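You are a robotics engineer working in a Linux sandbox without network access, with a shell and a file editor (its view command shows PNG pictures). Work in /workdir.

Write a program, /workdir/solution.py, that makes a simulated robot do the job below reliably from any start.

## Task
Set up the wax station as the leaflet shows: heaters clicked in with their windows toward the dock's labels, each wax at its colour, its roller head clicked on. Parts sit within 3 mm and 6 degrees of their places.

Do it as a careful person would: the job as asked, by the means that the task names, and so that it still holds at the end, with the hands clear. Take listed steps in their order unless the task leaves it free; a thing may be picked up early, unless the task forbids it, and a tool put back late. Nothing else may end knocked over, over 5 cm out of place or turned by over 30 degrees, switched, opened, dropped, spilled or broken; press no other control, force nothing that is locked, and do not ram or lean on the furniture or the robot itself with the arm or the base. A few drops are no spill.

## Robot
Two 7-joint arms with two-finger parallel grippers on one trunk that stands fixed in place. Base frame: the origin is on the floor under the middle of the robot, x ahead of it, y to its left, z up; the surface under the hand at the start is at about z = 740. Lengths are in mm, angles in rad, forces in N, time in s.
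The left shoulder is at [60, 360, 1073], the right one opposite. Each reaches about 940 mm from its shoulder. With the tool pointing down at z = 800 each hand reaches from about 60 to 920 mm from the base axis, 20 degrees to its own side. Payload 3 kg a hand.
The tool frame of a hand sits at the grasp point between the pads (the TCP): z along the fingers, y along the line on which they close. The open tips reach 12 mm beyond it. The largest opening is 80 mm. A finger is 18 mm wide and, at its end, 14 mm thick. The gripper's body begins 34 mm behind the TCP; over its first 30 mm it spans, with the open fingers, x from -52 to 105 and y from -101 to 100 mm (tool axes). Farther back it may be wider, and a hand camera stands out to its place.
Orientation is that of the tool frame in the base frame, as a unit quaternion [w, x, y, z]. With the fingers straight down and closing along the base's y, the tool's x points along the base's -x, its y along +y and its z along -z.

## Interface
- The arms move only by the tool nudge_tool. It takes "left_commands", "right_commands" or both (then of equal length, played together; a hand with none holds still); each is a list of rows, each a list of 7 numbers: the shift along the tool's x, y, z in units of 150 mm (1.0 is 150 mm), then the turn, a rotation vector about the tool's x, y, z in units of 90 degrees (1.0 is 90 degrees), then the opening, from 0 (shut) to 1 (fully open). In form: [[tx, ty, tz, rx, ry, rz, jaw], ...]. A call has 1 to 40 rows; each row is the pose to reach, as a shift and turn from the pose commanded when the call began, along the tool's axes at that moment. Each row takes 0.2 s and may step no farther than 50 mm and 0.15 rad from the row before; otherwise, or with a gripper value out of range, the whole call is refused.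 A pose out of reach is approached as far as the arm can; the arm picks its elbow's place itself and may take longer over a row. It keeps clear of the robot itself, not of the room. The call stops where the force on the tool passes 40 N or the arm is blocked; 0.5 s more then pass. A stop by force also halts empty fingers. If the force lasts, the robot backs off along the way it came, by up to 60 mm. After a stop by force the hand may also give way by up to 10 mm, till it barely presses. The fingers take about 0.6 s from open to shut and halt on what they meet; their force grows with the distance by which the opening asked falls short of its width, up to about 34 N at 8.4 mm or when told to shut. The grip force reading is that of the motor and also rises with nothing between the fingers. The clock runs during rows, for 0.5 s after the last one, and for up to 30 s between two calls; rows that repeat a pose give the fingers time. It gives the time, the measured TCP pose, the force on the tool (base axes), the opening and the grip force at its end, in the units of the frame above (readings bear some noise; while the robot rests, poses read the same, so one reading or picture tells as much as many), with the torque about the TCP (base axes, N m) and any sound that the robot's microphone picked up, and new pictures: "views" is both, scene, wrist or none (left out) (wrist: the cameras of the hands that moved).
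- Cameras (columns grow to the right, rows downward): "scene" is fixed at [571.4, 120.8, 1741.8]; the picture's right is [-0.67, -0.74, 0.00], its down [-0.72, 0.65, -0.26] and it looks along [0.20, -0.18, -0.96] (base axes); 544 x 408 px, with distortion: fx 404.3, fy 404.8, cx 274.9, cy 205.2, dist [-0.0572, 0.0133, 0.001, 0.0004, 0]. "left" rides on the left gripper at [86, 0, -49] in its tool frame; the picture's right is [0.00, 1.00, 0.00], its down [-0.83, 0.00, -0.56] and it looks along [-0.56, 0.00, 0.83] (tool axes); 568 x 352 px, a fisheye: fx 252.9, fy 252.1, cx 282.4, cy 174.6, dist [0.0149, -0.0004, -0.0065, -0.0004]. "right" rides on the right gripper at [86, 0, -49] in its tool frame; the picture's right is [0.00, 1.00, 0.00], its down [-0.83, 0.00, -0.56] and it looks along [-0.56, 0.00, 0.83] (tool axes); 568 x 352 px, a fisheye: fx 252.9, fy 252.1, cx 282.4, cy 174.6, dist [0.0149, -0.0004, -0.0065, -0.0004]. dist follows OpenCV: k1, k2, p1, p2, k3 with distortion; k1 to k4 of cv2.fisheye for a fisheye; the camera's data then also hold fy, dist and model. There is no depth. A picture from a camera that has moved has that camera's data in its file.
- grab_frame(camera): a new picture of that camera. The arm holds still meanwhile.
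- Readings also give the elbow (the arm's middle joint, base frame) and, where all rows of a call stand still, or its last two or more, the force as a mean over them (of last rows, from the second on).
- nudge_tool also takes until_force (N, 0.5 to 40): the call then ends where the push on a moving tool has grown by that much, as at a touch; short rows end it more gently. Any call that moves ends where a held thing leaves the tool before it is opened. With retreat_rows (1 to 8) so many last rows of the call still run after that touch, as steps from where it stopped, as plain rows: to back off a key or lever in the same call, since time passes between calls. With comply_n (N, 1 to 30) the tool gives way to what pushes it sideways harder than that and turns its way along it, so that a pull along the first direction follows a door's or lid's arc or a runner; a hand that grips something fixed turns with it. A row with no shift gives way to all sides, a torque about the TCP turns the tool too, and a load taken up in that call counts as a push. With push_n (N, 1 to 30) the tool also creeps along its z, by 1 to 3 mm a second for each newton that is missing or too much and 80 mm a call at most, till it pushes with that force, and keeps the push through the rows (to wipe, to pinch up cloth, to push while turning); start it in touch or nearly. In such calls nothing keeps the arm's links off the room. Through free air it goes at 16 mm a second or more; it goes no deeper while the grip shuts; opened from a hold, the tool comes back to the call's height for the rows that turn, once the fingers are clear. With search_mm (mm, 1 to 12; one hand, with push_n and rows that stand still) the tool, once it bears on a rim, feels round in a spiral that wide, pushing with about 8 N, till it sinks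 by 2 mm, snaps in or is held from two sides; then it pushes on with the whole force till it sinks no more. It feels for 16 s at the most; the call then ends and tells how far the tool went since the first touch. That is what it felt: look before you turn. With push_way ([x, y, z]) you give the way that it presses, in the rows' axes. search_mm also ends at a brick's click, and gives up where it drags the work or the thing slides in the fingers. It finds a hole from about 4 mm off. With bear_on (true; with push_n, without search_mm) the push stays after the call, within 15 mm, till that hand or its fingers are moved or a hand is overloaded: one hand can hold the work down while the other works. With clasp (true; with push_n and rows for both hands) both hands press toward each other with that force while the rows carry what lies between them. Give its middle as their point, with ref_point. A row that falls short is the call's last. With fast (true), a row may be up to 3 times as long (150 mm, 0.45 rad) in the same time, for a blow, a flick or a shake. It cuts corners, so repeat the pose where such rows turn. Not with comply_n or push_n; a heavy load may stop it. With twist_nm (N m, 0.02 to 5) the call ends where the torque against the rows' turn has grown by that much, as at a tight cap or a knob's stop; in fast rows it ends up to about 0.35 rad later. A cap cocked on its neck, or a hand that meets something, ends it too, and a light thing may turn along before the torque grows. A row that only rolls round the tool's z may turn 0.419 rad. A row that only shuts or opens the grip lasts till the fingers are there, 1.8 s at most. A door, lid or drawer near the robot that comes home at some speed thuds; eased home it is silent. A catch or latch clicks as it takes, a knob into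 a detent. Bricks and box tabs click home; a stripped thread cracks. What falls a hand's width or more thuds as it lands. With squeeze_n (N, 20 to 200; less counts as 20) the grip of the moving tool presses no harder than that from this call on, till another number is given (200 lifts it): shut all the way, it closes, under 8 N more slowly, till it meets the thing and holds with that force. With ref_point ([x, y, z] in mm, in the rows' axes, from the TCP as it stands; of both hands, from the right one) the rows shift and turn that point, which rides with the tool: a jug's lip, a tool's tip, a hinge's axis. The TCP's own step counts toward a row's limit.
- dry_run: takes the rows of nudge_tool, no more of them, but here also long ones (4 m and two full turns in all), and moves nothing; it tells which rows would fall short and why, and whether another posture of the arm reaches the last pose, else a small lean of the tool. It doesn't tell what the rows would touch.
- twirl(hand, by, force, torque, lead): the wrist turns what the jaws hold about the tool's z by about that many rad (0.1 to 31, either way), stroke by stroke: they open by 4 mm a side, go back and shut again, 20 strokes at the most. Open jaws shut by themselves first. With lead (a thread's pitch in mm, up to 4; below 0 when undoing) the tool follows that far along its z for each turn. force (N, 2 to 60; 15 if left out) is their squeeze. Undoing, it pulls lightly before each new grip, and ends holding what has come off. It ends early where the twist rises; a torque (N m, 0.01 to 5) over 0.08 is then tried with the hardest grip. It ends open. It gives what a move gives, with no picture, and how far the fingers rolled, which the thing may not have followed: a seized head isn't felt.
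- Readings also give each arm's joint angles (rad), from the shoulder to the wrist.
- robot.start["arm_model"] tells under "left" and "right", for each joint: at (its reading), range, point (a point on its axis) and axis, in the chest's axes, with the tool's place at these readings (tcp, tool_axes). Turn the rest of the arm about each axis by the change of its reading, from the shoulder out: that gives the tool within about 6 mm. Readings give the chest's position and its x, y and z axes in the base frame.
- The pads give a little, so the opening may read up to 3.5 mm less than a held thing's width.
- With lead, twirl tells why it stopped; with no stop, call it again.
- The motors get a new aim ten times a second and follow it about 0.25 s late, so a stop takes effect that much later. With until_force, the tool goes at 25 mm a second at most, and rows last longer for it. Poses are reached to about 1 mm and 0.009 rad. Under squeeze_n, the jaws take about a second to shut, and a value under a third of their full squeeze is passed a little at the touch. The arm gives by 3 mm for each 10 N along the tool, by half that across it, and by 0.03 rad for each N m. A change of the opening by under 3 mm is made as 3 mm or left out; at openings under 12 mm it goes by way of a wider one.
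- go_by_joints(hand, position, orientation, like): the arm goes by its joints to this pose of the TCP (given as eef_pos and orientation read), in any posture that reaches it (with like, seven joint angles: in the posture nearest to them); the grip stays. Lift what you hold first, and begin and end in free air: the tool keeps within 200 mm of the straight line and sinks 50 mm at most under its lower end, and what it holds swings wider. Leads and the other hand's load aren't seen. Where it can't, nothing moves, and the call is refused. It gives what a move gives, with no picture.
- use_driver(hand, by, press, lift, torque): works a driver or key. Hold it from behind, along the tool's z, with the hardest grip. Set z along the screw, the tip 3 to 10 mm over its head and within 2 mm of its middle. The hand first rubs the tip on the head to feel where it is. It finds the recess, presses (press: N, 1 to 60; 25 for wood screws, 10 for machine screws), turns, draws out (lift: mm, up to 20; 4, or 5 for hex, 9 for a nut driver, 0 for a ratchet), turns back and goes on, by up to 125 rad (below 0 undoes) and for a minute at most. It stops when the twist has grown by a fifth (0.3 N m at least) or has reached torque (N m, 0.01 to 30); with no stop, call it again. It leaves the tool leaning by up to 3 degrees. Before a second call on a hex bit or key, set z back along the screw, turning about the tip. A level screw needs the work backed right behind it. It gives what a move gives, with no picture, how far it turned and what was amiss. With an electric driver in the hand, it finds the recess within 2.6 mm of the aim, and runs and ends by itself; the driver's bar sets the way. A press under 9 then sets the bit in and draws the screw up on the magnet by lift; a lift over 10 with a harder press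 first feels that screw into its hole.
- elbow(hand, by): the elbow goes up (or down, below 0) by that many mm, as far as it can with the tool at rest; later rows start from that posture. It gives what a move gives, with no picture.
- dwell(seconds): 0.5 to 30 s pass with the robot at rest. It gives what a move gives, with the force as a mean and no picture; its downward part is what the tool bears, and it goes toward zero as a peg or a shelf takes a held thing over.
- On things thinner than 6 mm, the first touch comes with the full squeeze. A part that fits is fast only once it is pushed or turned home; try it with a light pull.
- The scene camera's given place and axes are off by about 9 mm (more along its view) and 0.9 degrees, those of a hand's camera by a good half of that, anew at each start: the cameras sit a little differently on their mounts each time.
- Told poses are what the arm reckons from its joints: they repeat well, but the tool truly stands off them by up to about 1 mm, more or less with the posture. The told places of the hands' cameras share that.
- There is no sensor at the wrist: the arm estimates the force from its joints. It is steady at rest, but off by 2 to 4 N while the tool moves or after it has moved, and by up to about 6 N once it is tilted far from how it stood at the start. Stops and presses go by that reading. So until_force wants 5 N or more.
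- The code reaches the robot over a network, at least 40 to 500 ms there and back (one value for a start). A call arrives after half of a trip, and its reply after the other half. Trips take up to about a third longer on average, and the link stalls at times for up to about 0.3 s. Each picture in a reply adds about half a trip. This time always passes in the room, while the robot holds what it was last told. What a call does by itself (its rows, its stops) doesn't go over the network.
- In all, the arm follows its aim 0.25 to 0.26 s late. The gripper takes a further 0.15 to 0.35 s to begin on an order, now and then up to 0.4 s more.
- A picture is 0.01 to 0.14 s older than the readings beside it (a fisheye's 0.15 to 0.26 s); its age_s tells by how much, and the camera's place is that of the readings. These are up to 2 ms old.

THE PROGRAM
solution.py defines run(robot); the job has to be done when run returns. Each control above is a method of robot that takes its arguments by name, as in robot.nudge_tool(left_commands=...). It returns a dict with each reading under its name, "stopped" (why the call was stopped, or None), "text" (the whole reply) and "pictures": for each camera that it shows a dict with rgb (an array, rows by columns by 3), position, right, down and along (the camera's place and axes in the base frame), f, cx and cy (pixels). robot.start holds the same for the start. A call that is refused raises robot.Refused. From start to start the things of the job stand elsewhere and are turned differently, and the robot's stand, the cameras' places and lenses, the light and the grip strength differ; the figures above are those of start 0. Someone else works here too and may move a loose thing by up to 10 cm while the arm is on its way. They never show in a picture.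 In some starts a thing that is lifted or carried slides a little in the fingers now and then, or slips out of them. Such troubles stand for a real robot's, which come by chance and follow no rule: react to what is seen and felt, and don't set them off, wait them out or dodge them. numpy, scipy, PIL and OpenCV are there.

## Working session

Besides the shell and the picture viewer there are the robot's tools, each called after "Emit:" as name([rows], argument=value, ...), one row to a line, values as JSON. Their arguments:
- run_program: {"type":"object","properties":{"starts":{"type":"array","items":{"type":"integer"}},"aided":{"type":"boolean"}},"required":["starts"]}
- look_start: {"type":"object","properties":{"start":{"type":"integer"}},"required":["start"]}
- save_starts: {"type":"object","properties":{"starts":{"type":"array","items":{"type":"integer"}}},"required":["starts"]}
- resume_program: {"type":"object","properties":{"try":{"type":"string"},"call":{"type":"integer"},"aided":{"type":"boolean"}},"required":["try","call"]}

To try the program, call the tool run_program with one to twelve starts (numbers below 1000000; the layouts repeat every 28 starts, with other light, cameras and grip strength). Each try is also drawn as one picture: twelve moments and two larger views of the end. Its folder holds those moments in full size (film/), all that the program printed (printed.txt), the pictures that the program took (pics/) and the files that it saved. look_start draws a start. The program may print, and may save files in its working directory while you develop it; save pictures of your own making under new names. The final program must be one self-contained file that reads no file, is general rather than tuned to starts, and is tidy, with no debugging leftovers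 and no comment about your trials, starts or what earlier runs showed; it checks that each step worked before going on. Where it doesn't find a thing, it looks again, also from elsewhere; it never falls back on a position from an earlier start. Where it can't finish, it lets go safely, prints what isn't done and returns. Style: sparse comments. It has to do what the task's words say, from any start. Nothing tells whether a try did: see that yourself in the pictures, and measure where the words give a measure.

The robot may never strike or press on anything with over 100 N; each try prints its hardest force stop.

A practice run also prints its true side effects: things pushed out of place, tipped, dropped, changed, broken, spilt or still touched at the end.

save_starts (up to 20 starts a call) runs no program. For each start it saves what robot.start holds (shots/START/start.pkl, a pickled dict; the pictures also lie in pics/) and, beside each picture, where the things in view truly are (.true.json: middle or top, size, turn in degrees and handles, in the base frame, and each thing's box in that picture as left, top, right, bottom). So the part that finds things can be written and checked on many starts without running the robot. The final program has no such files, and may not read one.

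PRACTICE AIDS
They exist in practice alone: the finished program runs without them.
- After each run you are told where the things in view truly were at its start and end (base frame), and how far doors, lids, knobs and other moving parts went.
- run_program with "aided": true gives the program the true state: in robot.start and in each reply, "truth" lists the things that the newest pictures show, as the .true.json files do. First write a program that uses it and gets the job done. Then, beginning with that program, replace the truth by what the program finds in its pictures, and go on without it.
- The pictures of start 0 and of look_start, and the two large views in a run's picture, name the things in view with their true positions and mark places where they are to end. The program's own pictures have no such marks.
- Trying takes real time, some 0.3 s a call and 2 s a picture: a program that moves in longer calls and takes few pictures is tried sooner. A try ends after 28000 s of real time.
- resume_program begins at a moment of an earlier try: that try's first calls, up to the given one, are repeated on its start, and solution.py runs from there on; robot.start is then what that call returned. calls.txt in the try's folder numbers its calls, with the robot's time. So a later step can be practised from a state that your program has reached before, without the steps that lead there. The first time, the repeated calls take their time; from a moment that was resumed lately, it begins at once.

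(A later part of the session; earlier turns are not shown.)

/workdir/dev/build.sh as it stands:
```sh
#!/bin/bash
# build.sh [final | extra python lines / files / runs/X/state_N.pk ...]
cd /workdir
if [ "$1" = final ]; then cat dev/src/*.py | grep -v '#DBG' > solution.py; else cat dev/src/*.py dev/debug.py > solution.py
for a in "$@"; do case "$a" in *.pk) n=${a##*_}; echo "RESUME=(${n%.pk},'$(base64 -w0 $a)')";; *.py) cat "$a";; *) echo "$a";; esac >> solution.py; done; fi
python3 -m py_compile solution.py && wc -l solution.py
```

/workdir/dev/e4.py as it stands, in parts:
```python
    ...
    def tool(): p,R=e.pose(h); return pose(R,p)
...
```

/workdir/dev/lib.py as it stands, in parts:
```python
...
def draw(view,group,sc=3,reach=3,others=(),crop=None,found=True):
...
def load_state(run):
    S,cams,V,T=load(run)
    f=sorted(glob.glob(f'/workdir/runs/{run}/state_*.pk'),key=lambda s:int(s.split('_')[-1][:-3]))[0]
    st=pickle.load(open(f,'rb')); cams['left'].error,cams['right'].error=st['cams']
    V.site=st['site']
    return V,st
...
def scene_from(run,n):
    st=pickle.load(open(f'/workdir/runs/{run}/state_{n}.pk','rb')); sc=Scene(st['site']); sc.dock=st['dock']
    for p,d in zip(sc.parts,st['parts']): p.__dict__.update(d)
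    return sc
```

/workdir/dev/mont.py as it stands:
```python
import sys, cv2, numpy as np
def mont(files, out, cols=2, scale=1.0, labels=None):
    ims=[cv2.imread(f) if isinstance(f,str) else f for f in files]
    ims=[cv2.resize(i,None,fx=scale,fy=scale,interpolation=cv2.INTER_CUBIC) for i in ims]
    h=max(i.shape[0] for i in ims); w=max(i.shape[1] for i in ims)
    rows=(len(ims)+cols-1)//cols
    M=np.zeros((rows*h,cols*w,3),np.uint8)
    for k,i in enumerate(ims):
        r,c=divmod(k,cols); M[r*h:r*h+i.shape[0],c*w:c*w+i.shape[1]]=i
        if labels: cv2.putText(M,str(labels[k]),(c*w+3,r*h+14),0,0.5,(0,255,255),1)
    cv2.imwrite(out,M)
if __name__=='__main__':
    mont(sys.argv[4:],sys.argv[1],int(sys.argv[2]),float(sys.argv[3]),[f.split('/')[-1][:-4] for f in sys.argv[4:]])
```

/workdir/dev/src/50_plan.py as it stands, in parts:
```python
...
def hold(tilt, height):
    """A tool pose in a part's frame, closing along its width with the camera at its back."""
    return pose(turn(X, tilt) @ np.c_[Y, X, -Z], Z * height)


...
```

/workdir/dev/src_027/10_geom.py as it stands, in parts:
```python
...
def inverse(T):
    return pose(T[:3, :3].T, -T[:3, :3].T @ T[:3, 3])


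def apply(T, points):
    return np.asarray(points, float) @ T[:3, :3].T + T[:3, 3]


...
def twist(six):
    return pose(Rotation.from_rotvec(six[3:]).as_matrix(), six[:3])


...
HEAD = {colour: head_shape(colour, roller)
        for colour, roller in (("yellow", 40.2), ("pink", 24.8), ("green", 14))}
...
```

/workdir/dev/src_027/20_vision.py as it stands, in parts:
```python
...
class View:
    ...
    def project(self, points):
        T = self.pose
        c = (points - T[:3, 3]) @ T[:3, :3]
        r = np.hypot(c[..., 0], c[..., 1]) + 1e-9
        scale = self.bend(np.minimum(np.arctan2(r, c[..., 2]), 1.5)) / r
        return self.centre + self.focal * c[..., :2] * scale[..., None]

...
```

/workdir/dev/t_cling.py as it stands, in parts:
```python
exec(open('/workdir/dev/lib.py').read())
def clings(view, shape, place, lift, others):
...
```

```bash
cd /workdir; grep -n "clings\|NOTE\|SETBACK\|^plan" runs/031_start383/fine.txt | cut -c1-150; dev/build.sh; awk 'length>110 && !/#DBG/' dev/src/*.py | head; free -m | head -2; nproc
```

```text
2:  clings? 0.84 rests 0.02
3:NOTE clings cover
10:  clings? 0.21 rests 0.38
24:plan cover right c0.0 az   0 t 40^ L571 -> az   0 t 40^ L677 h47 SEAT
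52:plan oil bottle right c12.1 az  30 t 35^ L469 -> az  30 t 35^ L658 h110 SEAT
2063 solution.py
               total        used        free      shared  buff/cache   available
Mem:            3984         373        3478          13         374        3610
2
```

Emit:
run_program(starts=[404,405,406,407,408,409,410,411,412,413])

```text
start 404: the program ran to its end; ended at 896 s after 478 calls; force stops 0; side effects: none; picture: runs/032_start404/film.png
truly, at the start (base frame, mm): wax heater dock middle [855.0, 20.0, 766.0], turned -90.0 degrees; honey wax cartridge middle [659.0, -291.0, 806.0], turned 57.0 degrees; clear roller cover middle [735.0, 130.0, 772.0], turned -86.0 degrees; rose wax cartridge middle [855.0, -242.0, 806.0], turned -86.0 degrees; clear roller cover middle [735.0, 30.0, 772.0], turned -93.0 degrees; aloe wax cartridge middle [755.0, -287.0, 806.0], turned -11.0 degrees; clear roller cover middle [710.0, -74.0, 772.0], turned -95.0 degrees; after wax oil bottle middle [670.0, -140.0, 804.0], turned -90.0 degrees; roll-on heater middle [675.0, 275.0, 798.0], turned -82.0 degrees; yellow roller head middle [655.0, 60.0, 762.0], turned -85.0 degrees; roll-on heater middle [765.0, 263.0, 798.0], turned -95.0 degrees; pink roller head middle [655.0, -30.0, 762.0], turned -98.0 degrees; roll-on heater middle [855.0, 275.0, 798.0], turned -87.0 degrees; green roller head middle [655.0, 150.0, 762.0], turned -90.0 degrees; wax station board middle [770.0, 20.0, 744.0], turned -90.0 degrees
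truly, at the end (base frame, mm): wax heater dock middle [855.0, 20.0, 766.0], turned -90.0 degrees; honey wax cartridge middle [860.0, 124.0, 832.0], turned 90.0 degrees; clear roller cover middle [859.0, 51.0, 890.0], turned -90.0 degrees; rose wax cartridge middle [860.0, 50.0, 832.0], turned -90.0 degrees; clear roller cover middle [860.0, 125.0, 890.0], turned -90.0 degrees; aloe wax cartridge middle [860.0, -26.0, 832.0], turned 90.0 degrees; clear roller cover middle [860.0, -26.0, 890.0], turned 90.0 degrees; after wax oil bottle middle [860.0, -95.0, 822.0], turned 90.0 degrees; roll-on heater middle [860.0, -25.0, 816.0], turned -90.0 degrees; yellow roller head middle [860.0, 124.0, 896.0], turned -90.0 degrees; roll-on heater middle [860.0, 125.0, 816.0], turned -90.0 degrees; pink roller head middle [860.0, 50.0, 896.0], turned -90.0 degrees; roll-on heater middle [860.0, 50.0, 816.0], turned -90.0 degrees; green roller head middle [860.0, -26.0, 896.0], turned -90.0 degrees; scrap tray middle [885.0, -375.0, 752.0], turned -90.0 degrees

start 405: the program ran to its end; ended at 792 s after 412 calls; force stops 0; side effects: none; picture: runs/032_start405/film.png
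truly, at the start (base frame, mm): wax heater dock middle [845.0, 21.0, 766.0], turned -90.0 degrees; honey wax cartridge middle [773.0, -254.0, 806.0], turned -12.0 degrees; clear roller cover middle [725.0, 131.0, 772.0], turned -86.0 degrees; rose wax cartridge middle [844.0, -241.0, 806.0], turned -86.0 degrees; clear roller cover middle [703.0, 7.0, 772.0], turned -116.0 degrees; aloe wax cartridge middle [674.0, -239.0, 806.0], turned -32.0 degrees; clear roller cover middle [740.0, -68.0, 772.0], turned 38.0 degrees; after wax oil bottle middle [660.0, -138.0, 804.0], turned -90.0 degrees; roll-on heater middle [666.0, 277.0, 798.0], turned -82.0 degrees; yellow roller head middle [645.0, 62.0, 762.0], turned -85.0 degrees; roll-on heater middle [756.0, 264.0, 798.0], turned -95.0 degrees; pink roller head middle [645.0, -28.0, 762.0], turned -98.0 degrees; roll-on heater middle [846.0, 276.0, 798.0], turned -87.0 degrees; green roller head middle [646.0, 152.0, 762.0], turned -90.0 degrees; wax station board middle [760.0, 21.0, 744.0], turned -90.0 degrees
truly, at the end (base frame, mm): wax heater dock middle [845.0, 21.0, 766.0], turned -90.0 degrees; honey wax cartridge middle [850.0, 126.0, 832.0], turned -90.0 degrees; clear roller cover middle [851.0, 127.0, 890.0], turned -90.0 degrees; rose wax cartridge middle [850.0, 51.0, 832.0], turned -91.0 degrees; clear roller cover middle [851.0, 52.0, 890.0], turned -91.0 degrees; aloe wax cartridge middle [850.0, -24.0, 832.0], turned 90.0 degrees; clear roller cover middle [850.0, -24.0, 890.0], turned 90.0 degrees; after wax oil bottle middle [849.0, -94.0, 822.0], turned 90.0 degrees; roll-on heater middle [850.0, -24.0, 816.0], turned -90.0 degrees; yellow roller head middle [850.0, 126.0, 896.0], turned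 -90.0 degrees; roll-on heater middle [851.0, 126.0, 816.0], turned -90.0 degrees; pink roller head middle [850.0, 51.0, 896.0], turned -91.0 degrees; roll-on heater middle [850.0, 51.0, 816.0], turned -90.0 degrees; green roller head middle [850.0, -24.0, 896.0], turned -91.0 degrees; scrap tray middle [885.0, -375.0, 752.0], turned -90.0 degrees

start 406: the program ran to its end; ended at 837 s after 461 calls; force stops 0; side effects: none; picture: runs/032_start406/film.png
truly, at the start (base frame, mm): wax heater dock middle [855.0, 20.0, 766.0], turned -90.0 degrees; honey wax cartridge middle [772.0, -276.0, 806.0], turned -24.0 degrees; clear roller cover middle [735.0, 130.0, 772.0], turned -86.0 degrees; rose wax cartridge middle [855.0, -242.0, 806.0], turned -86.0 degrees; clear roller cover middle [735.0, 30.0, 772.0], turned -93.0 degrees; aloe wax cartridge middle [692.0, -296.0, 806.0], turned 139.0 degrees; clear roller cover middle [735.0, -70.0, 772.0], turned -83.0 degrees; after wax oil bottle middle [670.0, -140.0, 804.0], turned -90.0 degrees; roll-on heater middle [675.0, 275.0, 798.0], turned -82.0 degrees; yellow roller head middle [655.0, 60.0, 762.0], turned -85.0 degrees; roll-on heater middle [765.0, 263.0, 798.0], turned -95.0 degrees; pink roller head middle [655.0, -30.0, 762.0], turned -98.0 degrees; roll-on heater middle [855.0, 275.0, 798.0], turned -87.0 degrees; green roller head middle [655.0, 150.0, 762.0], turned -90.0 degrees; scrap tray middle [885.0, -375.0, 752.0], turned -90.0 degrees; wax station board middle [770.0, 20.0, 744.0], turned -90.0 degrees
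truly, at the end (base frame, mm): wax heater dock middle [855.0, 20.0, 766.0], turned -90.0 degrees; honey wax cartridge middle [860.0, 125.0, 832.0], turned 89.0 degrees; clear roller cover middle [860.0, 50.0, 890.0], turned -90.0 degrees; rose wax cartridge middle [860.0, 50.0, 832.0], turned -90.0 degrees; clear roller cover middle [860.0, 125.0, 890.0], turned -91.0 degrees; aloe wax cartridge middle [860.0, -25.0, 832.0], turned -90.0 degrees; clear roller cover middle [859.0, -25.0, 890.0], turned 90.0 degrees; after wax oil bottle middle [860.0, -96.0, 822.0], turned -90.0 degrees; roll-on heater middle [860.0, -25.0, 816.0], turned -91.0 degrees; yellow roller head middle [860.0, 125.0, 896.0], turned -91.0 degrees; roll-on heater middle [860.0, 125.0, 816.0], turned -90.0 degrees; pink roller head middle [860.0, 50.0, 896.0], turned -90.0 degrees; roll-on heater middle [860.0, 50.0, 816.0], turned -90.0 degrees; green roller head middle [860.0, -25.0, 896.0], turned -90.0 degrees; scrap tray middle [885.0, -375.0, 752.0], turned -90.0 degrees

start 407: the program ran to its end; ended at 811 s after 476 calls; force stops 0; side effects: none; picture: runs/032_start407/film.png
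truly, at the start (base frame, mm): wax heater dock middle [847.0, 29.0, 766.0], turned -90.0 degrees; honey wax cartridge middle [705.0, -384.0, 752.0], turned -36.0 degrees; clear roller cover middle [727.0, 139.0, 772.0], turned -86.0 degrees; rose wax cartridge middle [848.0, -233.0, 806.0], turned -86.0 degrees; clear roller cover middle [739.0, 43.0, 772.0], turned 9.0 degrees; aloe wax cartridge middle [614.0, -365.0, 752.0], turned 163.0 degrees; clear roller cover middle [728.0, -22.0, 772.0], turned -141.0 degrees; after wax oil bottle middle [663.0, -131.0, 804.0], turned -90.0 degrees; roll-on heater middle [667.0, 284.0, 798.0], turned -82.0 degrees; yellow roller head middle [647.0, 69.0, 762.0], turned -85.0 degrees; roll-on heater middle [757.0, 272.0, 798.0], turned -95.0 degrees; pink roller head middle [647.0, -21.0, 762.0], turned -98.0 degrees; roll-on heater middle [847.0, 284.0, 798.0], turned -87.0 degrees; green roller head middle [647.0, 159.0, 762.0], turned -90.0 degrees; wax station board middle [762.0, 29.0, 744.0], turned -90.0 degrees; scrap tray middle [885.0, -375.0, 752.0], turned -90.0 degrees
truly, at the end (base frame, mm): wax heater dock middle [848.0, 29.0, 766.0], turned -90.0 degrees; honey wax cartridge middle [852.0, 133.0, 832.0], turned 90.0 degrees; clear roller cover middle [852.0, 134.0, 890.0], turned -90.0 degrees; rose wax cartridge middle [852.0, 59.0, 832.0], turned -90.0 degrees; clear roller cover middle [852.0, -15.0, 890.0], turned 90.0 degrees; aloe wax cartridge middle [852.0, -16.0, 832.0], turned -90.0 degrees; clear roller cover middle [852.0, 60.0, 890.0], turned -90.0 degrees; after wax oil bottle middle [852.0, -86.0, 822.0], turned -90.0 degrees; roll-on heater middle [853.0, -16.0, 816.0], turned -90.0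 degrees; yellow roller head middle [852.0, 133.0, 896.0], turned -90.0 degrees; roll-on heater middle [852.0, 134.0, 816.0], turned -90.0 degrees; pink roller head middle [852.0, 59.0, 896.0], turned -90.0 degrees; roll-on heater middle [852.0, 59.0, 816.0], turned -90.0 degrees; green roller head middle [852.0, -16.0, 896.0], turned -90.0 degrees; scrap tray middle [885.0, -375.0, 752.0], turned -90.0 degrees

start 408: the program ran to its end; ended at 875 s after 489 calls; force stops 0; side effects: none; picture: runs/032_start408/film.png
truly, at the start (base frame, mm): wax heater dock middle [855.0, 20.0, 766.0], turned -90.0 degrees; honey wax cartridge middle [765.0, -267.0, 806.0], turned -87.0 degrees; clear roller cover middle [735.0, 130.0, 772.0], turned -86.0 degrees; rose wax cartridge middle [855.0, -242.0, 806.0], turned -86.0 degrees; clear roller cover middle [735.0, 30.0, 772.0], turned -93.0 degrees; aloe wax cartridge middle [696.0, -233.0, 806.0], turned 115.0 degrees; clear roller cover middle [735.0, -70.0, 772.0], turned -83.0 degrees; after wax oil bottle middle [670.0, -140.0, 804.0], turned -90.0 degrees; roll-on heater middle [675.0, 275.0, 798.0], turned -82.0 degrees; yellow roller head middle [655.0, 60.0, 762.0], turned -85.0 degrees; roll-on heater middle [765.0, 263.0, 798.0], turned -95.0 degrees; pink roller head middle [655.0, -30.0, 762.0], turned -98.0 degrees; roll-on heater middle [855.0, 275.0, 798.0], turned -87.0 degrees; green roller head middle [655.0, 150.0, 762.0], turned -90.0 degrees; wax station board middle [770.0, 20.0, 744.0], turned -90.0 degrees; scrap tray middle [885.0, -375.0, 752.0], turned -90.0 degrees
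truly, at the end (base frame, mm): wax heater dock middle [855.0, 20.0, 766.0], turned -90.0 degrees; honey wax cartridge middle [860.0, 125.0, 832.0], turned -90.0 degrees; clear roller cover middle [861.0, 50.0, 890.0], turned -90.0 degrees; rose wax cartridge middle [860.0, 50.0, 832.0], turned -90.0 degrees; clear roller cover middle [860.0, 126.0, 890.0], turned -91.0 degrees; aloe wax cartridge middle [860.0, -25.0, 832.0], turned 90.0 degrees; clear roller cover middle [861.0, -24.0, 890.0], turned -90.0 degrees; after wax oil bottle middle [861.0, -94.0, 822.0], turned -90.0 degrees; roll-on heater middle [860.0, -25.0, 816.0], turned -90.0 degrees; yellow roller head middle [860.0, 125.0, 896.0], turned -90.0 degrees; roll-on heater middle [860.0, 125.0, 816.0], turned -89.0 degrees; pink roller head middle [860.0, 50.0, 896.0], turned -89.0 degrees; roll-on heater middle [860.0, 50.0, 816.0], turned -90.0 degrees; green roller head middle [860.0, -25.0, 896.0], turned -90.0 degrees; scrap tray middle [885.0, -375.0, 752.0], turned -90.0 degrees

start 409: the program ran to its end; ended at 1311 s after 923 calls; force stops 0; side effects: none; picture: runs/032_start409/film.png
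truly, at the start (base frame, mm): wax heater dock middle [855.0, 19.0, 766.0], turned -89.0 degrees; honey wax cartridge middle [769.0, -232.0, 806.0], turned -95.0 degrees; clear roller cover middle [733.0, 128.0, 772.0], turned -85.0 degrees; rose wax cartridge middle [859.0, -242.0, 806.0], turned -85.0 degrees; clear roller cover middle [722.0, 32.0, 772.0], turned -162.0 degrees; aloe wax cartridge middle [690.0, -292.0, 806.0], turned 177.0 degrees; clear roller cover middle [732.0, -51.0, 772.0], turned 180.0 degrees; after wax oil bottle middle [673.0, -143.0, 804.0], turned -89.0 degrees; roll-on heater middle [671.0, 272.0, 798.0], turned -81.0 degrees; yellow roller head middle [654.0, 56.0, 762.0], turned -84.0 degrees; roll-on heater middle [761.0, 261.0, 798.0], turned -94.0 degrees; pink roller head middle [656.0, -34.0, 762.0], turned -97.0 degrees; roll-on heater middle [851.0, 274.0, 798.0], turned -86.0 degrees; green roller head middle [653.0, 146.0, 762.0], turned -89.0 degrees; wax station board middle [770.0, 18.0, 744.0], turned -89.0 degrees
truly, at the end (base frame, mm): wax heater dock middle [855.0, 19.0, 766.0], turned -89.0 degrees; honey wax cartridge middle [858.0, 124.0, 832.0], turned -89.0 degrees; clear roller cover middle [733.0, 128.0, 772.0], turned -85.0 degrees; rose wax cartridge middle [859.0, 49.0, 832.0], turned -89.0 degrees; clear roller cover middle [722.0, 32.0, 772.0], turned -162.0 degrees; aloe wax cartridge middle [861.0, -26.0, 832.0], turned -89.0 degrees; clear roller cover middle [732.0, -52.0, 772.0], turned 180.0 degrees; after wax oil bottle middle [673.0, -143.0, 804.0], turned -89.0 degrees; roll-on heater middle [861.0, -25.0, 816.0], turned -89.0 degrees; yellow roller head middle [863.0, 124.0, 899.0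], turned -89.0 degrees; roll-on heater middle [859.0, 124.0, 816.0], turned -89.0 degrees; pink roller head middle [859.0, 49.0, 896.0], turned -89.0 degrees; roll-on heater middle [860.0, 50.0, 816.0], turned -90.0 degrees; green roller head middle [861.0, -26.0, 896.0], turned -88.0 degrees; scrap tray middle [885.0, -375.0, 752.0], turned -90.0 degrees
Not done: the head at the yellow label isn't pressed home.
Not done: the cover at the yellow label isn't in place.
Not done: the cover at the pink label isn't in place.
Not done: the cover at the green label isn't in place.
Not done: the bottle at the blue label isn't in place.

start 410: the program ran to its end; ended at 757 s after 455 calls; force stops 0; side effects: none; picture: runs/032_start410/film.png
truly, at the start (base frame, mm): wax heater dock middle [850.0, 32.0, 766.0], turned -89.0 degrees; honey wax cartridge middle [731.0, -235.0, 806.0], turned 109.0 degrees; clear roller cover middle [727.0, 139.0, 772.0], turned -85.0 degrees; rose wax cartridge middle [857.0, -230.0, 806.0], turned -85.0 degrees; clear roller cover middle [730.0, 39.0, 772.0], turned -92.0 degrees; aloe wax cartridge middle [789.0, -269.0, 806.0], turned -103.0 degrees; clear roller cover middle [733.0, -61.0, 772.0], turned -82.0 degrees; after wax oil bottle middle [669.0, -133.0, 804.0], turned -89.0 degrees; roll-on heater middle [664.0, 282.0, 798.0], turned -81.0 degrees; yellow roller head middle [649.0, 67.0, 762.0], turned -84.0 degrees; roll-on heater middle [754.0, 273.0, 798.0], turned -94.0 degrees; pink roller head middle [652.0, -23.0, 762.0], turned -97.0 degrees; roll-on heater middle [844.0, 287.0, 798.0], turned -86.0 degrees; green roller head middle [647.0, 157.0, 762.0], turned -89.0 degrees; wax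 station board middle [765.0, 30.0, 744.0], turned -89.0 degrees; scrap tray middle [885.0, -375.0, 752.0], turned -90.0 degrees
truly, at the end (base frame, mm): wax heater dock middle [850.0, 32.0, 766.0], turned -89.0 degrees; honey wax cartridge middle [852.0, 137.0, 832.0], turned 92.0 degrees; clear roller cover middle [855.0, 63.0, 890.0], turned -89.0 degrees; rose wax cartridge middle [854.0, 62.0, 832.0], turned -89.0 degrees; clear roller cover middle [852.0, 137.0, 890.0], turned -88.0 degrees; aloe wax cartridge middle [856.0, -13.0, 832.0], turned -88.0 degrees; clear roller cover middle [856.0, -13.0, 890.0], turned -88.0 degrees; after wax oil bottle middle [859.0, -82.0, 822.0], turned 92.0 degrees; roll-on heater middle [856.0, -13.0, 816.0], turned -88.0 degrees; yellow roller head middle [852.0, 137.0, 896.0], turned -89.0 degrees; roll-on heater middle [853.0, 137.0, 816.0], turned -88.0 degrees; pink roller head middle [854.0, 62.0, 896.0], turned -89.0 degrees; roll-on heater middle [855.0, 62.0, 816.0], turned -89.0 degrees; green roller head middle [856.0, -13.0, 896.0], turned -89.0 degrees; scrap tray middle [885.0, -375.0, 752.0], turned -90.0 degrees

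start 411: the program ran to its end; ended at 764 s after 449 calls; force stops 1, the hardest at 40 N; side effects: none; picture: runs/032_start411/film.png
truly, at the start (base frame, mm): wax heater dock middle [855.0, 20.0, 766.0], turned -90.0 degrees; honey wax cartridge middle [737.0, -238.0, 806.0], turned -110.0 degrees; clear roller cover middle [735.0, 130.0, 772.0], turned -86.0 degrees; rose wax cartridge middle [855.0, -242.0, 806.0], turned -86.0 degrees; clear roller cover middle [735.0, 30.0, 772.0], turned -93.0 degrees; aloe wax cartridge middle [675.0, -230.0, 806.0], turned -81.0 degrees; clear roller cover middle [735.0, -70.0, 772.0], turned -83.0 degrees; after wax oil bottle middle [670.0, -140.0, 804.0], turned -90.0 degrees; roll-on heater middle [675.0, 275.0, 798.0], turned -82.0 degrees; yellow roller head middle [655.0, 60.0, 762.0], turned -85.0 degrees; roll-on heater middle [765.0, 263.0, 798.0], turned -95.0 degrees; pink roller head middle [655.0, -30.0, 762.0], turned -98.0 degrees; roll-on heater middle [855.0, 275.0, 798.0], turned -87.0 degrees; green roller head middle [655.0, 150.0, 762.0], turned -90.0 degrees; wax station board middle [770.0, 20.0, 744.0], turned -90.0 degrees; scrap tray middle [885.0, -375.0, 752.0], turned -90.0 degrees
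truly, at the end (base frame, mm): wax heater dock middle [855.0, 20.0, 766.0], turned -90.0 degrees; honey wax cartridge middle [860.0, 125.0, 832.0], turned -91.0 degrees; clear roller cover middle [860.0, 50.0, 890.0], turned -91.0 degrees; rose wax cartridge middle [860.0, 50.0, 832.0], turned -90.0 degrees; clear roller cover middle [860.0, 125.0, 890.0], turned -91.0 degrees; aloe wax cartridge middle [860.0, -25.0, 832.0], turned -90.0 degrees; clear roller cover middle [859.0, -25.0, 890.0], turned -90.0 degrees; after wax oil bottle middle [860.0, -95.0, 822.0], turned 90.0 degrees; roll-on heater middle [860.0, -25.0, 816.0], turned -90.0 degrees; yellow roller head middle [860.0, 125.0, 896.0], turned -91.0 degrees; roll-on heater middle [860.0, 125.0, 816.0], turned -91.0 degrees; pink roller head middle [860.0, 50.0, 896.0], turned -91.0 degrees; roll-on heater middle [860.0, 50.0, 816.0], turned -90.0 degrees; green roller head middle [860.0, -25.0, 896.0], turned -90.0 degrees; scrap tray middle [885.0, -375.0, 752.0], turned -90.0 degrees

start 412: the program ran to its end; ended at 822 s after 483 calls; force stops 0; side effects: none; picture: runs/032_start412/film.png
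truly, at the start (base frame, mm): wax heater dock middle [855.0, 20.0, 766.0], turned -90.0 degrees; honey wax cartridge middle [766.0, -300.0, 806.0], turned -164.0 degrees; clear roller cover middle [735.0, 130.0, 772.0], turned -86.0 degrees; rose wax cartridge middle [855.0, -242.0, 806.0], turned -86.0 degrees; clear roller cover middle [765.0, 25.0, 772.0], turned -70.0 degrees; aloe wax cartridge middle [771.0, -247.0, 806.0], turned -17.0 degrees; clear roller cover middle [735.0, -70.0, 772.0], turned -83.0 degrees; after wax oil bottle middle [670.0, -140.0, 804.0], turned -90.0 degrees; roll-on heater middle [675.0, 275.0, 798.0], turned -82.0 degrees; yellow roller head middle [655.0, 60.0, 762.0], turned -85.0 degrees; roll-on heater middle [765.0, 263.0, 798.0], turned -95.0 degrees; pink roller head middle [655.0, -30.0, 762.0], turned -98.0 degrees; roll-on heater middle [855.0, 275.0, 798.0], turned -87.0 degrees; green roller head middle [655.0, 150.0, 762.0], turned -90.0 degrees; wax station board middle [770.0, 20.0, 744.0], turned -90.0 degrees
truly, at the end (base frame, mm): wax heater dock middle [855.0, 20.0, 766.0], turned -90.0 degrees; honey wax cartridge middle [860.0, 125.0, 832.0], turned 90.0 degrees; clear roller cover middle [860.0, 125.0, 890.0], turned -90.0 degrees; rose wax cartridge middle [861.0, 49.0, 832.0], turned -91.0 degrees; clear roller cover middle [861.0, 50.0, 890.0], turned -91.0 degrees; aloe wax cartridge middle [860.0, -25.0, 832.0], turned -90.0 degrees; clear roller cover middle [860.0, -25.0, 890.0], turned -90.0 degrees; after wax oil bottle middle [860.0, -96.0, 822.0], turned 90.0 degrees; roll-on heater middle [860.0, -25.0, 816.0], turned -90.0 degrees; yellow roller head middle [860.0, 125.0, 896.0],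 turned -90.0 degrees; roll-on heater middle [860.0, 125.0, 816.0], turned -90.0 degrees; pink roller head middle [861.0, 49.0, 896.0], turned -91.0 degrees; roll-on heater middle [860.0, 50.0, 816.0], turned -91.0 degrees; green roller head middle [860.0, -25.0, 896.0], turned -89.0 degrees; scrap tray middle [885.0, -375.0, 752.0], turned -90.0 degrees

start 413: the program ran to its end; ended at 833 s after 489 calls; force stops 0; side effects: none; picture: runs/032_start413/film.png
truly, at the start (base frame, mm): wax heater dock middle [855.0, 20.0, 766.0], turned -90.0 degrees; honey wax cartridge middle [632.0, -379.0, 752.0], turned -50.0 degrees; clear roller cover middle [735.0, 130.0, 772.0], turned -86.0 degrees; rose wax cartridge middle [855.0, -242.0, 806.0], turned -86.0 degrees; clear roller cover middle [764.0, 33.0, 772.0], turned 105.0 degrees; aloe wax cartridge middle [675.0, -230.0, 806.0], turned -81.0 degrees; clear roller cover middle [735.0, -70.0, 772.0], turned -83.0 degrees; after wax oil bottle middle [670.0, -140.0, 804.0], turned -90.0 degrees; roll-on heater middle [675.0, 275.0, 798.0], turned -82.0 degrees; yellow roller head middle [655.0, 60.0, 762.0], turned -85.0 degrees; roll-on heater middle [765.0, 263.0, 798.0], turned -95.0 degrees; pink roller head middle [655.0, -30.0, 762.0], turned -98.0 degrees; roll-on heater middle [855.0, 275.0, 798.0], turned -87.0 degrees; green roller head middle [655.0, 150.0, 762.0], turned -90.0 degrees
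truly, at the end (base frame, mm): wax heater dock middle [855.0, 20.0, 766.0], turned -90.0 degrees; honey wax cartridge middle [861.0, 125.0, 832.0], turned 90.0 degrees; clear roller cover middle [860.0, 125.0, 890.0], turned -90.0 degrees; rose wax cartridge middle [860.0, 49.0, 832.0], turned -90.0 degrees; clear roller cover middle [861.0, 50.0, 890.0], turned 89.0 degrees; aloe wax cartridge middle [860.0, -26.0, 832.0], turned -90.0 degrees; clear roller cover middle [860.0, -25.0, 890.0], turned 90.0 degrees; after wax oil bottle middle [861.0, -95.0, 822.0], turned -90.0 degrees; roll-on heater middle [860.0, -25.0, 816.0], turned -90.0 degrees; yellow roller head middle [860.0, 125.0, 896.0], turned -90.0 degrees; roll-on heater middle [860.0, 125.0, 816.0], turned -90.0 degrees; pink roller head middle [860.0, 50.0, 896.0], turned -91.0 degrees; roll-on heater middle [860.0, 50.0, 816.0], turned -90.0 degrees; green roller head middle [860.0, -26.0, 896.0], turned -90.0 degrees; scrap tray middle [885.0, -375.0, 752.0], turned -90.0 degrees
```

```bash
cd /workdir; grep -n "=====\|SETBACK\|NOTE\|^plan\|search\|CHECKP\|released\|pressed\|UNSEEN\|SLID" runs/032_start409/fine.txt | sed -n '30,140p' | cut -c1-150
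```

```text
188:  pressed: left -0.1 True 
190:===== wax yellow
191:  CHECKPOINT 133
192:plan honey wax right c6.3 az  -6 t 25^ L556 -> az  21 t 25^ L708 h104 to [711.9 217.8 748.4] up skew 0
212:  CHECKPOINT 151
213:plan honey wax left c0.0 az  21 t 40^ L497 -> az   1 t 40^ L644 h90 SEAT
237:  released: left 34.5 False 
252:  pressed: left -0.3 False 
254:===== wax pink
255:  CHECKPOINT 183
256:plan rose wax right c4.3 az   5 t 35^ L622 -> az  21 t 35^ L691 h87 to [711.9 217.8 748.4] up skew 0
276:  CHECKPOINT 201
277:plan rose wax left c0.0 az  21 t 40^ L497 -> az   1 t 40^ L671 h90 SEAT
301:  released: left 31.5 False 
316:  pressed: left -0.4 False 
318:===== wax green
319:  CHECKPOINT 232
320:plan aloe wax right c0.8 az -93 t 40^ L584 -> az   1 t 40^ L681 h90 SEAT
346:  released: left 31.6 False 
361:  pressed: left 0.2 False 
363:===== head yellow
364:  CHECKPOINT 265
365:plan yellow roller head left c2.4 az   6 t 35^ L521 -> az   1 t 35^ L646 h18 SEAT
380:  in hand yellow roller head 0.59 0.82 SLID change [-0.  -2.2 -9.1] [ 2.9  0.  -0.1] at [813.9 125.3 902.8] yaw -89 tilt 3
389:  released: left -1.0 False 
401:  pressed: left 5.5 False 
409:  pressed: left 3.9 False 
417:  pressed: left 1.4 False 
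425:  pressed: left 0.9 False 
427:===== head pink
428:  CHECKPOINT 316
429:plan pink roller head left c0.4 az  -7 t 40^ L558 -> az   1 t 40^ L667 h18 SEAT
441:SETBACK the pink roller head slipped out at [797.2  38.3 904.4]
442:SETBACK the pink roller head slipped out
445:  CHECKPOINT 329
457:search pink roller head 0.68 at [786.3  33.  762.3] yaw 89 tilt 0
459:plan pink roller head left c6.8 az  -1 t  5v L700 -> az  61 t  5v L566 h20 to [710.5 307.8 748.4] up skew 0
479:  CHECKPOINT 355
480:plan pink roller head left c0.0 az  61 t 40^ L545 -> az   1 t 40^ L667 h18 SEAT
505:  released: left 1.1 True 
510:===== head green
511:  CHECKPOINT 379
512:plan green roller head right c0.0 az   1 t 40^ L631 -> az   1 t 40^ L677 h18 SEAT
540:  released: left 1.0 True 
545:===== cover yellow
546:  CHECKPOINT 406
547:plan cover left c0.7 az   4 t 35^ L549 -> az   1 t 35^ L644 h47 SEAT
577:SETBACK the seat isn't where it was
588:  CHECKPOINT 438
597:SETBACK outside a move the dock wasn't found
598:  CHECKPOINT 447
607:SETBACK outside a move the dock wasn't found
608:  CHECKPOINT 456
617:SETBACK outside a move the dock wasn't found
618:  CHECKPOINT 465
627:SETBACK outside a move the dock wasn't found
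628:===== cover pink
629:  CHECKPOINT 474
638:SETBACK outside a move the dock wasn't found
639:  CHECKPOINT 483
648:SETBACK outside a move the dock wasn't found
649:  CHECKPOINT 492
658:SETBACK outside a move the dock wasn't found
659:  CHECKPOINT 501
668:SETBACK outside a move the dock wasn't found
669:===== cover green
670:  CHECKPOINT 510
679:SETBACK outside a move the dock wasn't found
680:  CHECKPOINT 519
689:SETBACK outside a move the dock wasn't found
690:  CHECKPOINT 528
699:SETBACK outside a move the dock wasn't found
700:  CHECKPOINT 537
709:SETBACK outside a move the dock wasn't found
710:===== bottle blue
711:  CHECKPOINT 546
720:SETBACK outside a move the dock wasn't found
721:  CHECKPOINT 555
730:SETBACK outside a move the dock wasn't found
731:  CHECKPOINT 564
740:SETBACK outside a move the dock wasn't found
741:  CHECKPOINT 573
750:SETBACK outside a move the dock wasn't found
765:  pressed: left 0.9 False 
774:===== heater green
775:===== heater yellow
776:===== heater pink
777:===== wax yellow
778:===== wax pink
779:===== wax green
780:===== head yellow
781:===== head pink
782:===== head green
783:===== cover yellow
784:  CHECKPOINT 599
794:SETBACK outside a move the dock wasn't found
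795:  CHECKPOINT 609
804:SETBACK outside a move the dock wasn't found
805:  CHECKPOINT 618
814:SETBACK outside a move the dock wasn't found
815:  CHECKPOINT 627
824:SETBACK outside a move the dock wasn't found
825:===== cover pink
826:  CHECKPOINT 636
835:SETBACK outside a move the dock wasn't found
836:  CHECKPOINT 645
845:SETBACK outside a move the dock wasn't found
846:  CHECKPOINT 654
855:SETBACK outside a move the dock wasn't found
856:  CHECKPOINT 663
865:SETBACK outside a move the dock wasn't found
```

View /workdir/runs/032_start409/film.png

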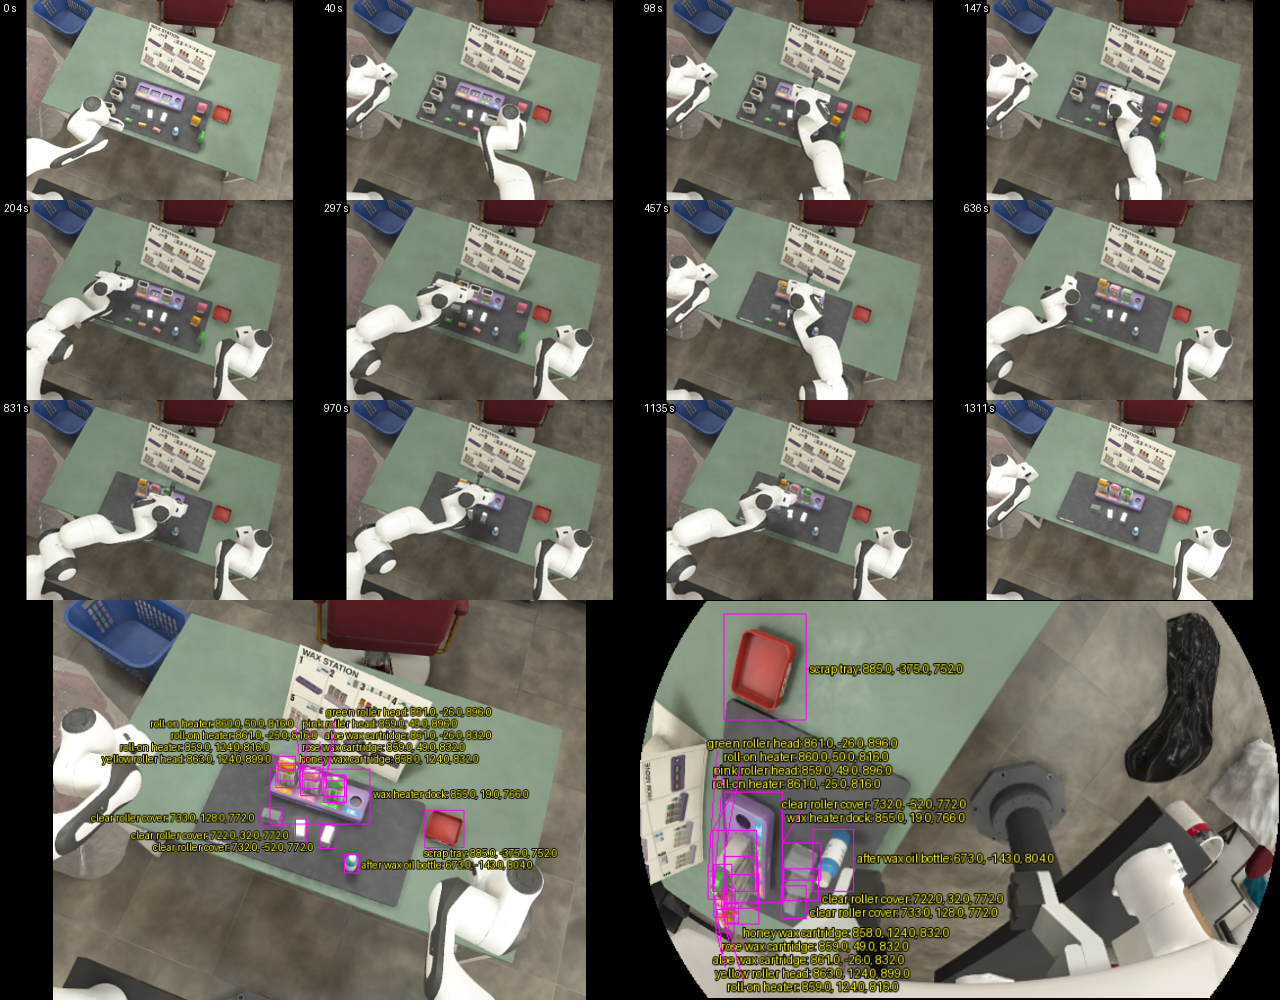

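```bash
cd /workdir; sed -n '365,426p;560,590p' runs/032_start409/fine.txt | sed "s/q \[[^]]*\]//; s/'push_way': \[[^]]*\]//" | cut -c1-170
```

```text
plan yellow roller head left c2.4 az   6 t 35^ L521 -> az   1 t 35^ L646 h18 SEAT
    r 15 {} jaw 13 -> [ 619.8 -458.9 1051.1] off [-0.2  1.1  1.1] 0.4 F [-0.3  1.3  3.5] op 12.9  477.0  
    l 12 {} jaw 58 -> [653.5  56.5 925.1] off [-0.8 -0.5 -1.9] 0.5 F [-1.8 -0.1  1.4] op 58.2  480.8  
    [shot 48 call 269]
  before grip yellow roller head 0.74 shown 1.00 moved [-1.2 -0.9  0. ] at [653.1  56.1 762.3] yaw -85 tilt 0
    l 5 {'until_force': 12} jaw 58 -> [653.2  55.6 803.5] off [ 0.1 -0.5  0.3] 0.2 F [ 0.2 -0.3  1.2] op 58.2  486.6  
    [shot 49 call 271]
  before grip yellow roller head 0.71 shown 1.00 moved [0.8 1.  0. ] at [653.8  57.1 762.3] yaw -84 tilt 0
    l 1 {} jaw 58 -> [653.8  57.4 803.8] off [-0.   0.3  0.6] 0.3 F [-0.4 -0.6  1.6] op 58.2  487.8  
    l 8 {'until_force': 8} jaw 58 -> [653.8  57.1 765.3] off [-0.  -0.  -0.6] 0.3 F [0.1 0.2 1.6] op 58.2  490.0  
    l 3 {'squeeze_n': 200} jaw 0 -> [654.1  56.9 765.5] off [ 0.3 -0.2  0.2] 0.6 F [0.4 0.5 1.8] op 45.9  492.1  
    l 4 {} jaw 0 -> [654.   57.9 790.4] off [-0.1  1.  -0.1] 0.0 F [ 0.3 -0.1  1.7] op 45.9  493.6  
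    l 15 {} jaw 0 -> [817.1 123.6 935.9] off [ 0.4 -0.8  0. ] 0.2 F [-0.2 -1.1  1.3] op 45.9  497.2  
    l 1 {'until_force': 12} jaw 0 -> [816.6 125.1 915.7] off [-0.1  0.7 -0.2] 0.3 F [ 0.  -0.1  1.8] op 45.9  498.6  
    [shot 50 call 278]
  in hand yellow roller head 0.59 0.82 SLID change [-0.  -2.2 -9.1] [ 2.9  0.  -0.1] at [813.9 125.3 902.8] yaw -89 tilt 3
  seat seen 0.84 [0.3 0.9 0. ] [-0.  0. -0.]
    l 4 {} jaw 0 -> [860.3 125.1 925. ] off [-0.8  0.   0.1] 0.6 F [-0.4 -1.   1.6] op 45.9  500.6  
    l 1 {} jaw 0 -> [861.4 124.6 921.1] off [ 0.3 -0.5  0.2] 0.2 F [-0.6  0.2  0.9] op 45.9  501.5  
    l 5 {'until_force': 8} jaw 0 -> [861.6 125.5 907.4] off [0.5 0.4 6.9] 0.2 F [ 0.6 -0.3  2.3] op 45.9  503.3 stopped in row 5 (left hand): the force on the tool change
  lowered: left -1.1 
    l 8 {'push_n': 18, , 'comply_n': 3} jaw 0 -> [861.6 125.5 907.4] off [0. 0. 0.] 0.4 F [-1.3  0.3 17.8] op 45.9  505.6  
    l 8 {'push_n': 29, , 'comply_n': 3} jaw 0 -> [861.6 125.4 907.4] off [ 0.  -0.1  0. ] 0.1 F [-1.1  2.  28.7] op 45.9  507.8  
    l 8 {'push_n': 3, , 'comply_n': 3} jaw 0 -> [860.8 126.9 907.5] off [-0.8  1.5  0.1] 1.0 F [-1.2  0.4  3. ] op 45.9  510.0  
  released: left -1.0 False 
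    l 3 {} jaw 51 -> [860.4 126.2 907. ] off [-0.4 -0.7 -0.5] 0.5 F [ 1.  -0.6  1.4] op 50.7  511.5  
    l 3 {} jaw 51 -> [860.6 126.5 946.3] off [ 0.2  0.3 -0.7] 0.0 F [ 0.1 -0.3  0.8] op 50.7  512.7  
    [shot 51 call 287]
  in seat yellow roller head 0 0.50 0.84 [1.2 0.3 0. ]
    l 2 {} jaw 51 -> [861.  127.5 977.1] off [0.4 1.  0.8] 0.0 F [ 0.  -0.3  1.2] op 50.7  514.0  
    [shot 52 call 289]
  in seat yellow roller head 0 0.52 0.67 [0.2 1.1 4.5]
    l 1 {} jaw 51 -> [857.7 124.5 977. ] off [ 0.1 -0.5 -0.1] 0.0 F [ 0.8 -1.   1.3] op 50.7  515.2  
    l 3 {} jaw 0 -> [857.7 124.5 976.8] off [ 0.   0.  -0.2] 0.0 F [ 0.7 -1.   1.3] op 0.0  517.2  
    l 21 {'until_force': 8} jaw 0 -> [857.4 124.3 931.2] off [-0.2 -0.7 16.4] 0.2 F [ 0.9 -0.2  1.6] op 0.0  521.7 stopped in row 19 (left hand): the force on the tool ch
    l 8 {'push_n': 4, , 'comply_n': 3} jaw 0 -> [856.9 124.1 930.3] off [-0.5 -0.2 -0.9] 0.4 F [0.2 0.6 4.5] op 0.0  523.9  
  pressed: left 5.5 False 
    l 2 {} jaw 0 -> [856.4 124.9 958.5] off [-0.5  0.8 -1.8] 0.2 F [0.9 0.4 1. ] op 0.0  524.9  
    l 1 {} jaw 0 -> [857.9 124.2 958.7] off [ 0.3 -0.8  0.2] 0.1 F [-0.1 -1.   1.3] op 0.0  525.8  
    l 3 {} jaw 0 -> [857.9 124.3 958.8] off [0.  0.1 0.1] 0.0 F [-0.2 -1.   1.4] op 0.0  527.0  
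    l 15 {'until_force': 8} jaw 0 -> [858.5 125.  931. ] off [ 0.9 -0.  16.2] 0.2 F [ 0.1 -0.2  2.3] op 0.0  530.2 stopped in row 13 (left hand): the force on the tool ch
    l 8 {'push_n': 18, , 'comply_n': 3} jaw 0 -> [859.  124.9 929.2] off [ 0.5 -0.1 -1.8] 0.8 F [ 0.5  1.3 17.5] op 0.0  532.4  
    l 8 {'push_n': 30, , 'comply_n': 3} jaw 0 -> [859.8 124.7 928.7] off [ 0.8 -0.2 -0.5] 0.7 F [ 3.9  1.4 30.1] op 0.0  534.7  
    l 8 {'push_n': 3, , 'comply_n': 3} jaw 0 -> [858.3 125.9 928. ] off [-1.5  1.2 -0.7] 1.6 F [ 0.1 -0.6  2.6] op 0.0  537.0  
  pressed: left 3.9 False 
    l 2 {} jaw 0 -> [858.6 126.  958.2] off [0.3 0.1 0.2] 0.0 F [-0.3 -0.7  0.6] op 0.0  538.0  
    l 1 {} jaw 0 -> [857.8 125.  958. ] off [ 0.2 -0.  -0.2] 0.0 F [1.1 0.  2. ] op 0.0  538.9  
    l 3 {} jaw 0 -> [857.8 124.9 958.1] off [ 0.  -0.1  0.1] 0.0 F [ 1.1 -0.1  2. ] op 0.0  540.1  
    l 15 {'until_force': 8} jaw 0 -> [857.2 124.3 927. ] off [-0.4 -0.7 12.2] 0.1 F [ 0.2 -1.1  2.5] op 0.0  543.6 stopped in row 14 (left hand): the force on the tool ch
    l 8 {'push_n': 18, , 'comply_n': 3} jaw 0 -> [857.6 124.3 926.8] off [ 0.4  0.  -0.2] 0.7 F [-2.  -0.8 18.7] op 0.0  545.9  
    l 8 {'push_n': 30, , 'comply_n': 3} jaw 0 -> [858.2 124.  926.2] off [ 0.6 -0.3 -0.6] 1.0 F [-0.9 -1.  30.1] op 0.0  548.1  
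    l 8 {'push_n': 3, , 'comply_n': 3} jaw 0 -> [856.8 125.1 925.8] off [-1.4  1.1 -0.4] 1.3 F [-1.   0.4  2.3] op 0.0  550.3  
  pressed: left 1.4 False 
    l 2 {} jaw 0 -> [857.6 124.7 954.6] off [ 0.8 -0.4 -1.2] 0.5 F [ 0.1 -0.6  1.5] op 0.0  551.4  
    l 1 {} jaw 0 -> [857.6 124.7 954.6] off [-0.  -0.3  0. ] 0.1 F [ 0.1 -0.5  1.7] op 0.0  552.2  
    l 3 {} jaw 0 -> [857.6 124.7 954.6] off [0. 0. 0.] 0.0 F [ 0.1 -0.5  1.8] op 0.0  553.4  
    l 14 {'until_force': 8} jaw 0 -> [857.5 125.3 925.9] off [-0.1  0.3 11.1] 0.5 F [ 1.2 -0.5  1.7] op 0.0  556.9 stopped in row 14 (left hand): the force on the tool ch
    l 8 {'push_n': 18, , 'comply_n': 3} jaw 0 -> [857.7 125.3 925.8] off [ 0.2  0.  -0.1] 0.4 F [-0.2  2.3 17.5] op 0.0  559.1  
    l 8 {'push_n': 30, , 'comply_n': 3} jaw 0 -> [857.7 125.3 925.7] off [ 0.   0.  -0.1] 0.7 F [-1.2  1.9 29.9] op 0.0  561.3  
    l 8 {'push_n': 3, , 'comply_n': 3} jaw 0 -> [856.7 125.2 925.9] off [-1.  -0.1  0.2] 1.4 F [0.5 0.1 2.7] op 0.0  563.6  
  pressed: left 0.9 False 
    l 2 {} jaw 0 -> [856.5 125.6 955.1] off [-0.2  0.4 -0.8] 0.1 F [-1.1 -0.3  1.1] op 0.0  564.6  
    l 13 {} jaw 0 -> [810.7 124.7 986.4] off [0.4 0.6 0.5] 0.2 F [ 0.5 -0.1  1.2] op 55.5  746.0  
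    l 1 {'until_force': 12} jaw 0 -> [810.1 123.7 964.7] off [-0.2 -0.4 -0.3] 0.2 F [-0.5 -1.3  0.7] op 55.5  747.5  
    [shot 72 call 420]
  in hand cover 0.74 0.82 change [-0.2  0.3  0.8] [ 0.  0. -0.] at [810.7 123.8 942.3] yaw -89 tilt 0
  seat seen 0.35 [ 0.7  1.4 -0. ] [0. 0. 0.]
    l 4 {} jaw 0 -> [856.8 124.4 964.3] off [ 0.3  0.1 -0.4] 0.5 F [-0.1 -1.1  1.9] op 55.5  749.3  
    l 1 {} jaw 0 -> [855.7 124.6 961.2] off [-0.8  0.3  1. ] 0.3 F [-0.4  0.2  2. ] op 55.5  750.1  
    l 1 {} jaw 0 -> [856.8 123.8 959.5] off [ 0.3 -0.5 -0.7] 0.3 F [-0.7  0.3  0.2] op 55.5  750.9  
    l 1 {} jaw 0 -> [856.4 124.8 960.6] off [-0.1  0.5  0.4] 0.3 F [-0.1  0.   0.4] op 55.5  751.8  
    l 12 {'until_force': 8} jaw 0 -> [857.2 125.1 957.5] off [ 0.7  0.8 52.9] 0.4 F [0.9 1.  1.9] op 55.5  753.2 stopped in row 4 (left hand): the force on the tool chang
  lowered: left 44.9 
    l 1 {} jaw 0 -> [856.8 125.  963.4] off [-0.4 -0.1 -0.8] 0.4 F [-0.1 -0.2  0.2] op 55.5  754.0  
    l 3 {} jaw 0 -> [823.4 123.5 986.4] off [-0.1 -0.   0.5] 0.4 F [ 0.1 -0.7  2.1] op 55.5  755.2  
    l 1 {'until_force': 12} jaw 0 -> [823.2 123.3 964.4] off [-0.3 -0.2  0.2] 0.4 F [1.  0.4 0.4] op 55.5  756.8  
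    [shot 73 call 429]
  in hand cover 0.76 0.75 change [-0.2 -0.2 -0.4] [-0.  0. -0.] at [823.8 123.9 941.7] yaw -88 tilt 0
  seat seen 0.30 [-0.2  1.3  0. ] [-0.   0.  -0.5]
SETBACK the seat isn't where it was
    l 13 {} jaw 0 -> [732.6 127.9 822.7] off [-0.  -0.4 -0.7] 0.3 F [ 0.8 -1.2  0. ] op 55.5  760.4  
    l 1 {'until_force': 12} jaw 0 -> [733.1 128.5 816.8] off [0.5 0.2 0.8] 0.4 F [-1.3 -0.9  1.4] op 55.5  761.3  
    [shot 74 call 432]
  in hand cover 0.90 0.95 change [0.1 0.5 1.2] [ 0.  -0.  -0.1] at [734.  129.  795.5] yaw -86 tilt 0
    l 1 {} jaw 0 -> [731.8 127.9 814.9] off [-0.3 -0.4  0.1] 0.5 F [ 0.4 -0.1  1.2] op 55.5  762.6  
    l 6 {'until_force': 6} jaw 0 -> [732.1 128.7 795.5] off [0.  0.4 9.7] 0.3 F [ 0.4 -0.1  1.3] op 55.5  764.4 stopped in row 6 (left hand): the force on the tool change
    l 3 {} jaw 68 -> [732.1 128.7 795.4] off [ 0.   0.  -0.1] 0.0 F [0.5 0.  1.3] op 67.5  765.8  
    l 2 {} jaw 68 -> [731.8 129.4 825.7] off [-0.3  0.7  0.3] 0.1 F [-0.3 -0.5  1.4] op 67.5  766.9  
    [shot 75 call 437]
  clings? 0.39 rests 0.89
  CHECKPOINT 438
    l 7 {} jaw 68 -> [761.8  96.2 998.7] off [-0.6 -1.   0.3] 0.2 F [-1.1 -0.3  1.4] op 67.5  770.3  
    [shot 76 call 440]
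```

```bash
cd /workdir; cat > /tmp/v.py <<'EOF'
exec(open('/workdir/dev/lib.py').read())
V,st=load_state('032_start409')
sc=scene_from('032_start409',265); sc2=scene_from('032_start409',316)
head=[p for p in sc2.parts if p.name=='yellow roller head'][0]
def crop(i,g=None):
    v=V[i]; im=draw(v,g,sc=4,found=False) if g else cv2.resize(v.smooth[...,::-1].astype(np.uint8),None,fx=4,fy=4,interpolation=cv2.INTER_CUBIC)
    return im
v=V[50]; 
grasp=hold(35,17.5); T0=v.tool@inverse(grasp)
T1=T0@twist(np.r_[0,-2.2,-9.1,np.radians([2.9,0,0])])
def cut(im,v,P,w=560,h=480):
    c=v.project(P)*4; x0=int(np.clip(c[0]-w/2,0,im.shape[1]-w)); y0=int(np.clip(c[1]-h/2,0,im.shape[0]-h)); return im[y0:y0+h,x0:x0+w]
a=[cut(crop(50,[(HEAD['yellow'],T)]),v,apply(T0,(0,0,5))) for T in (T0,T1)]
b=[cut(crop(i,[(HEAD['yellow'],head.pose)]),V[i],apply(head.pose,(0,0,5))) for i in (51,72)]
cv2.imwrite('/tmp/a.png',np.vstack([np.hstack(a),np.hstack(b)]))
EOF
python3 /tmp/v.py
```

```text
(no output)
```

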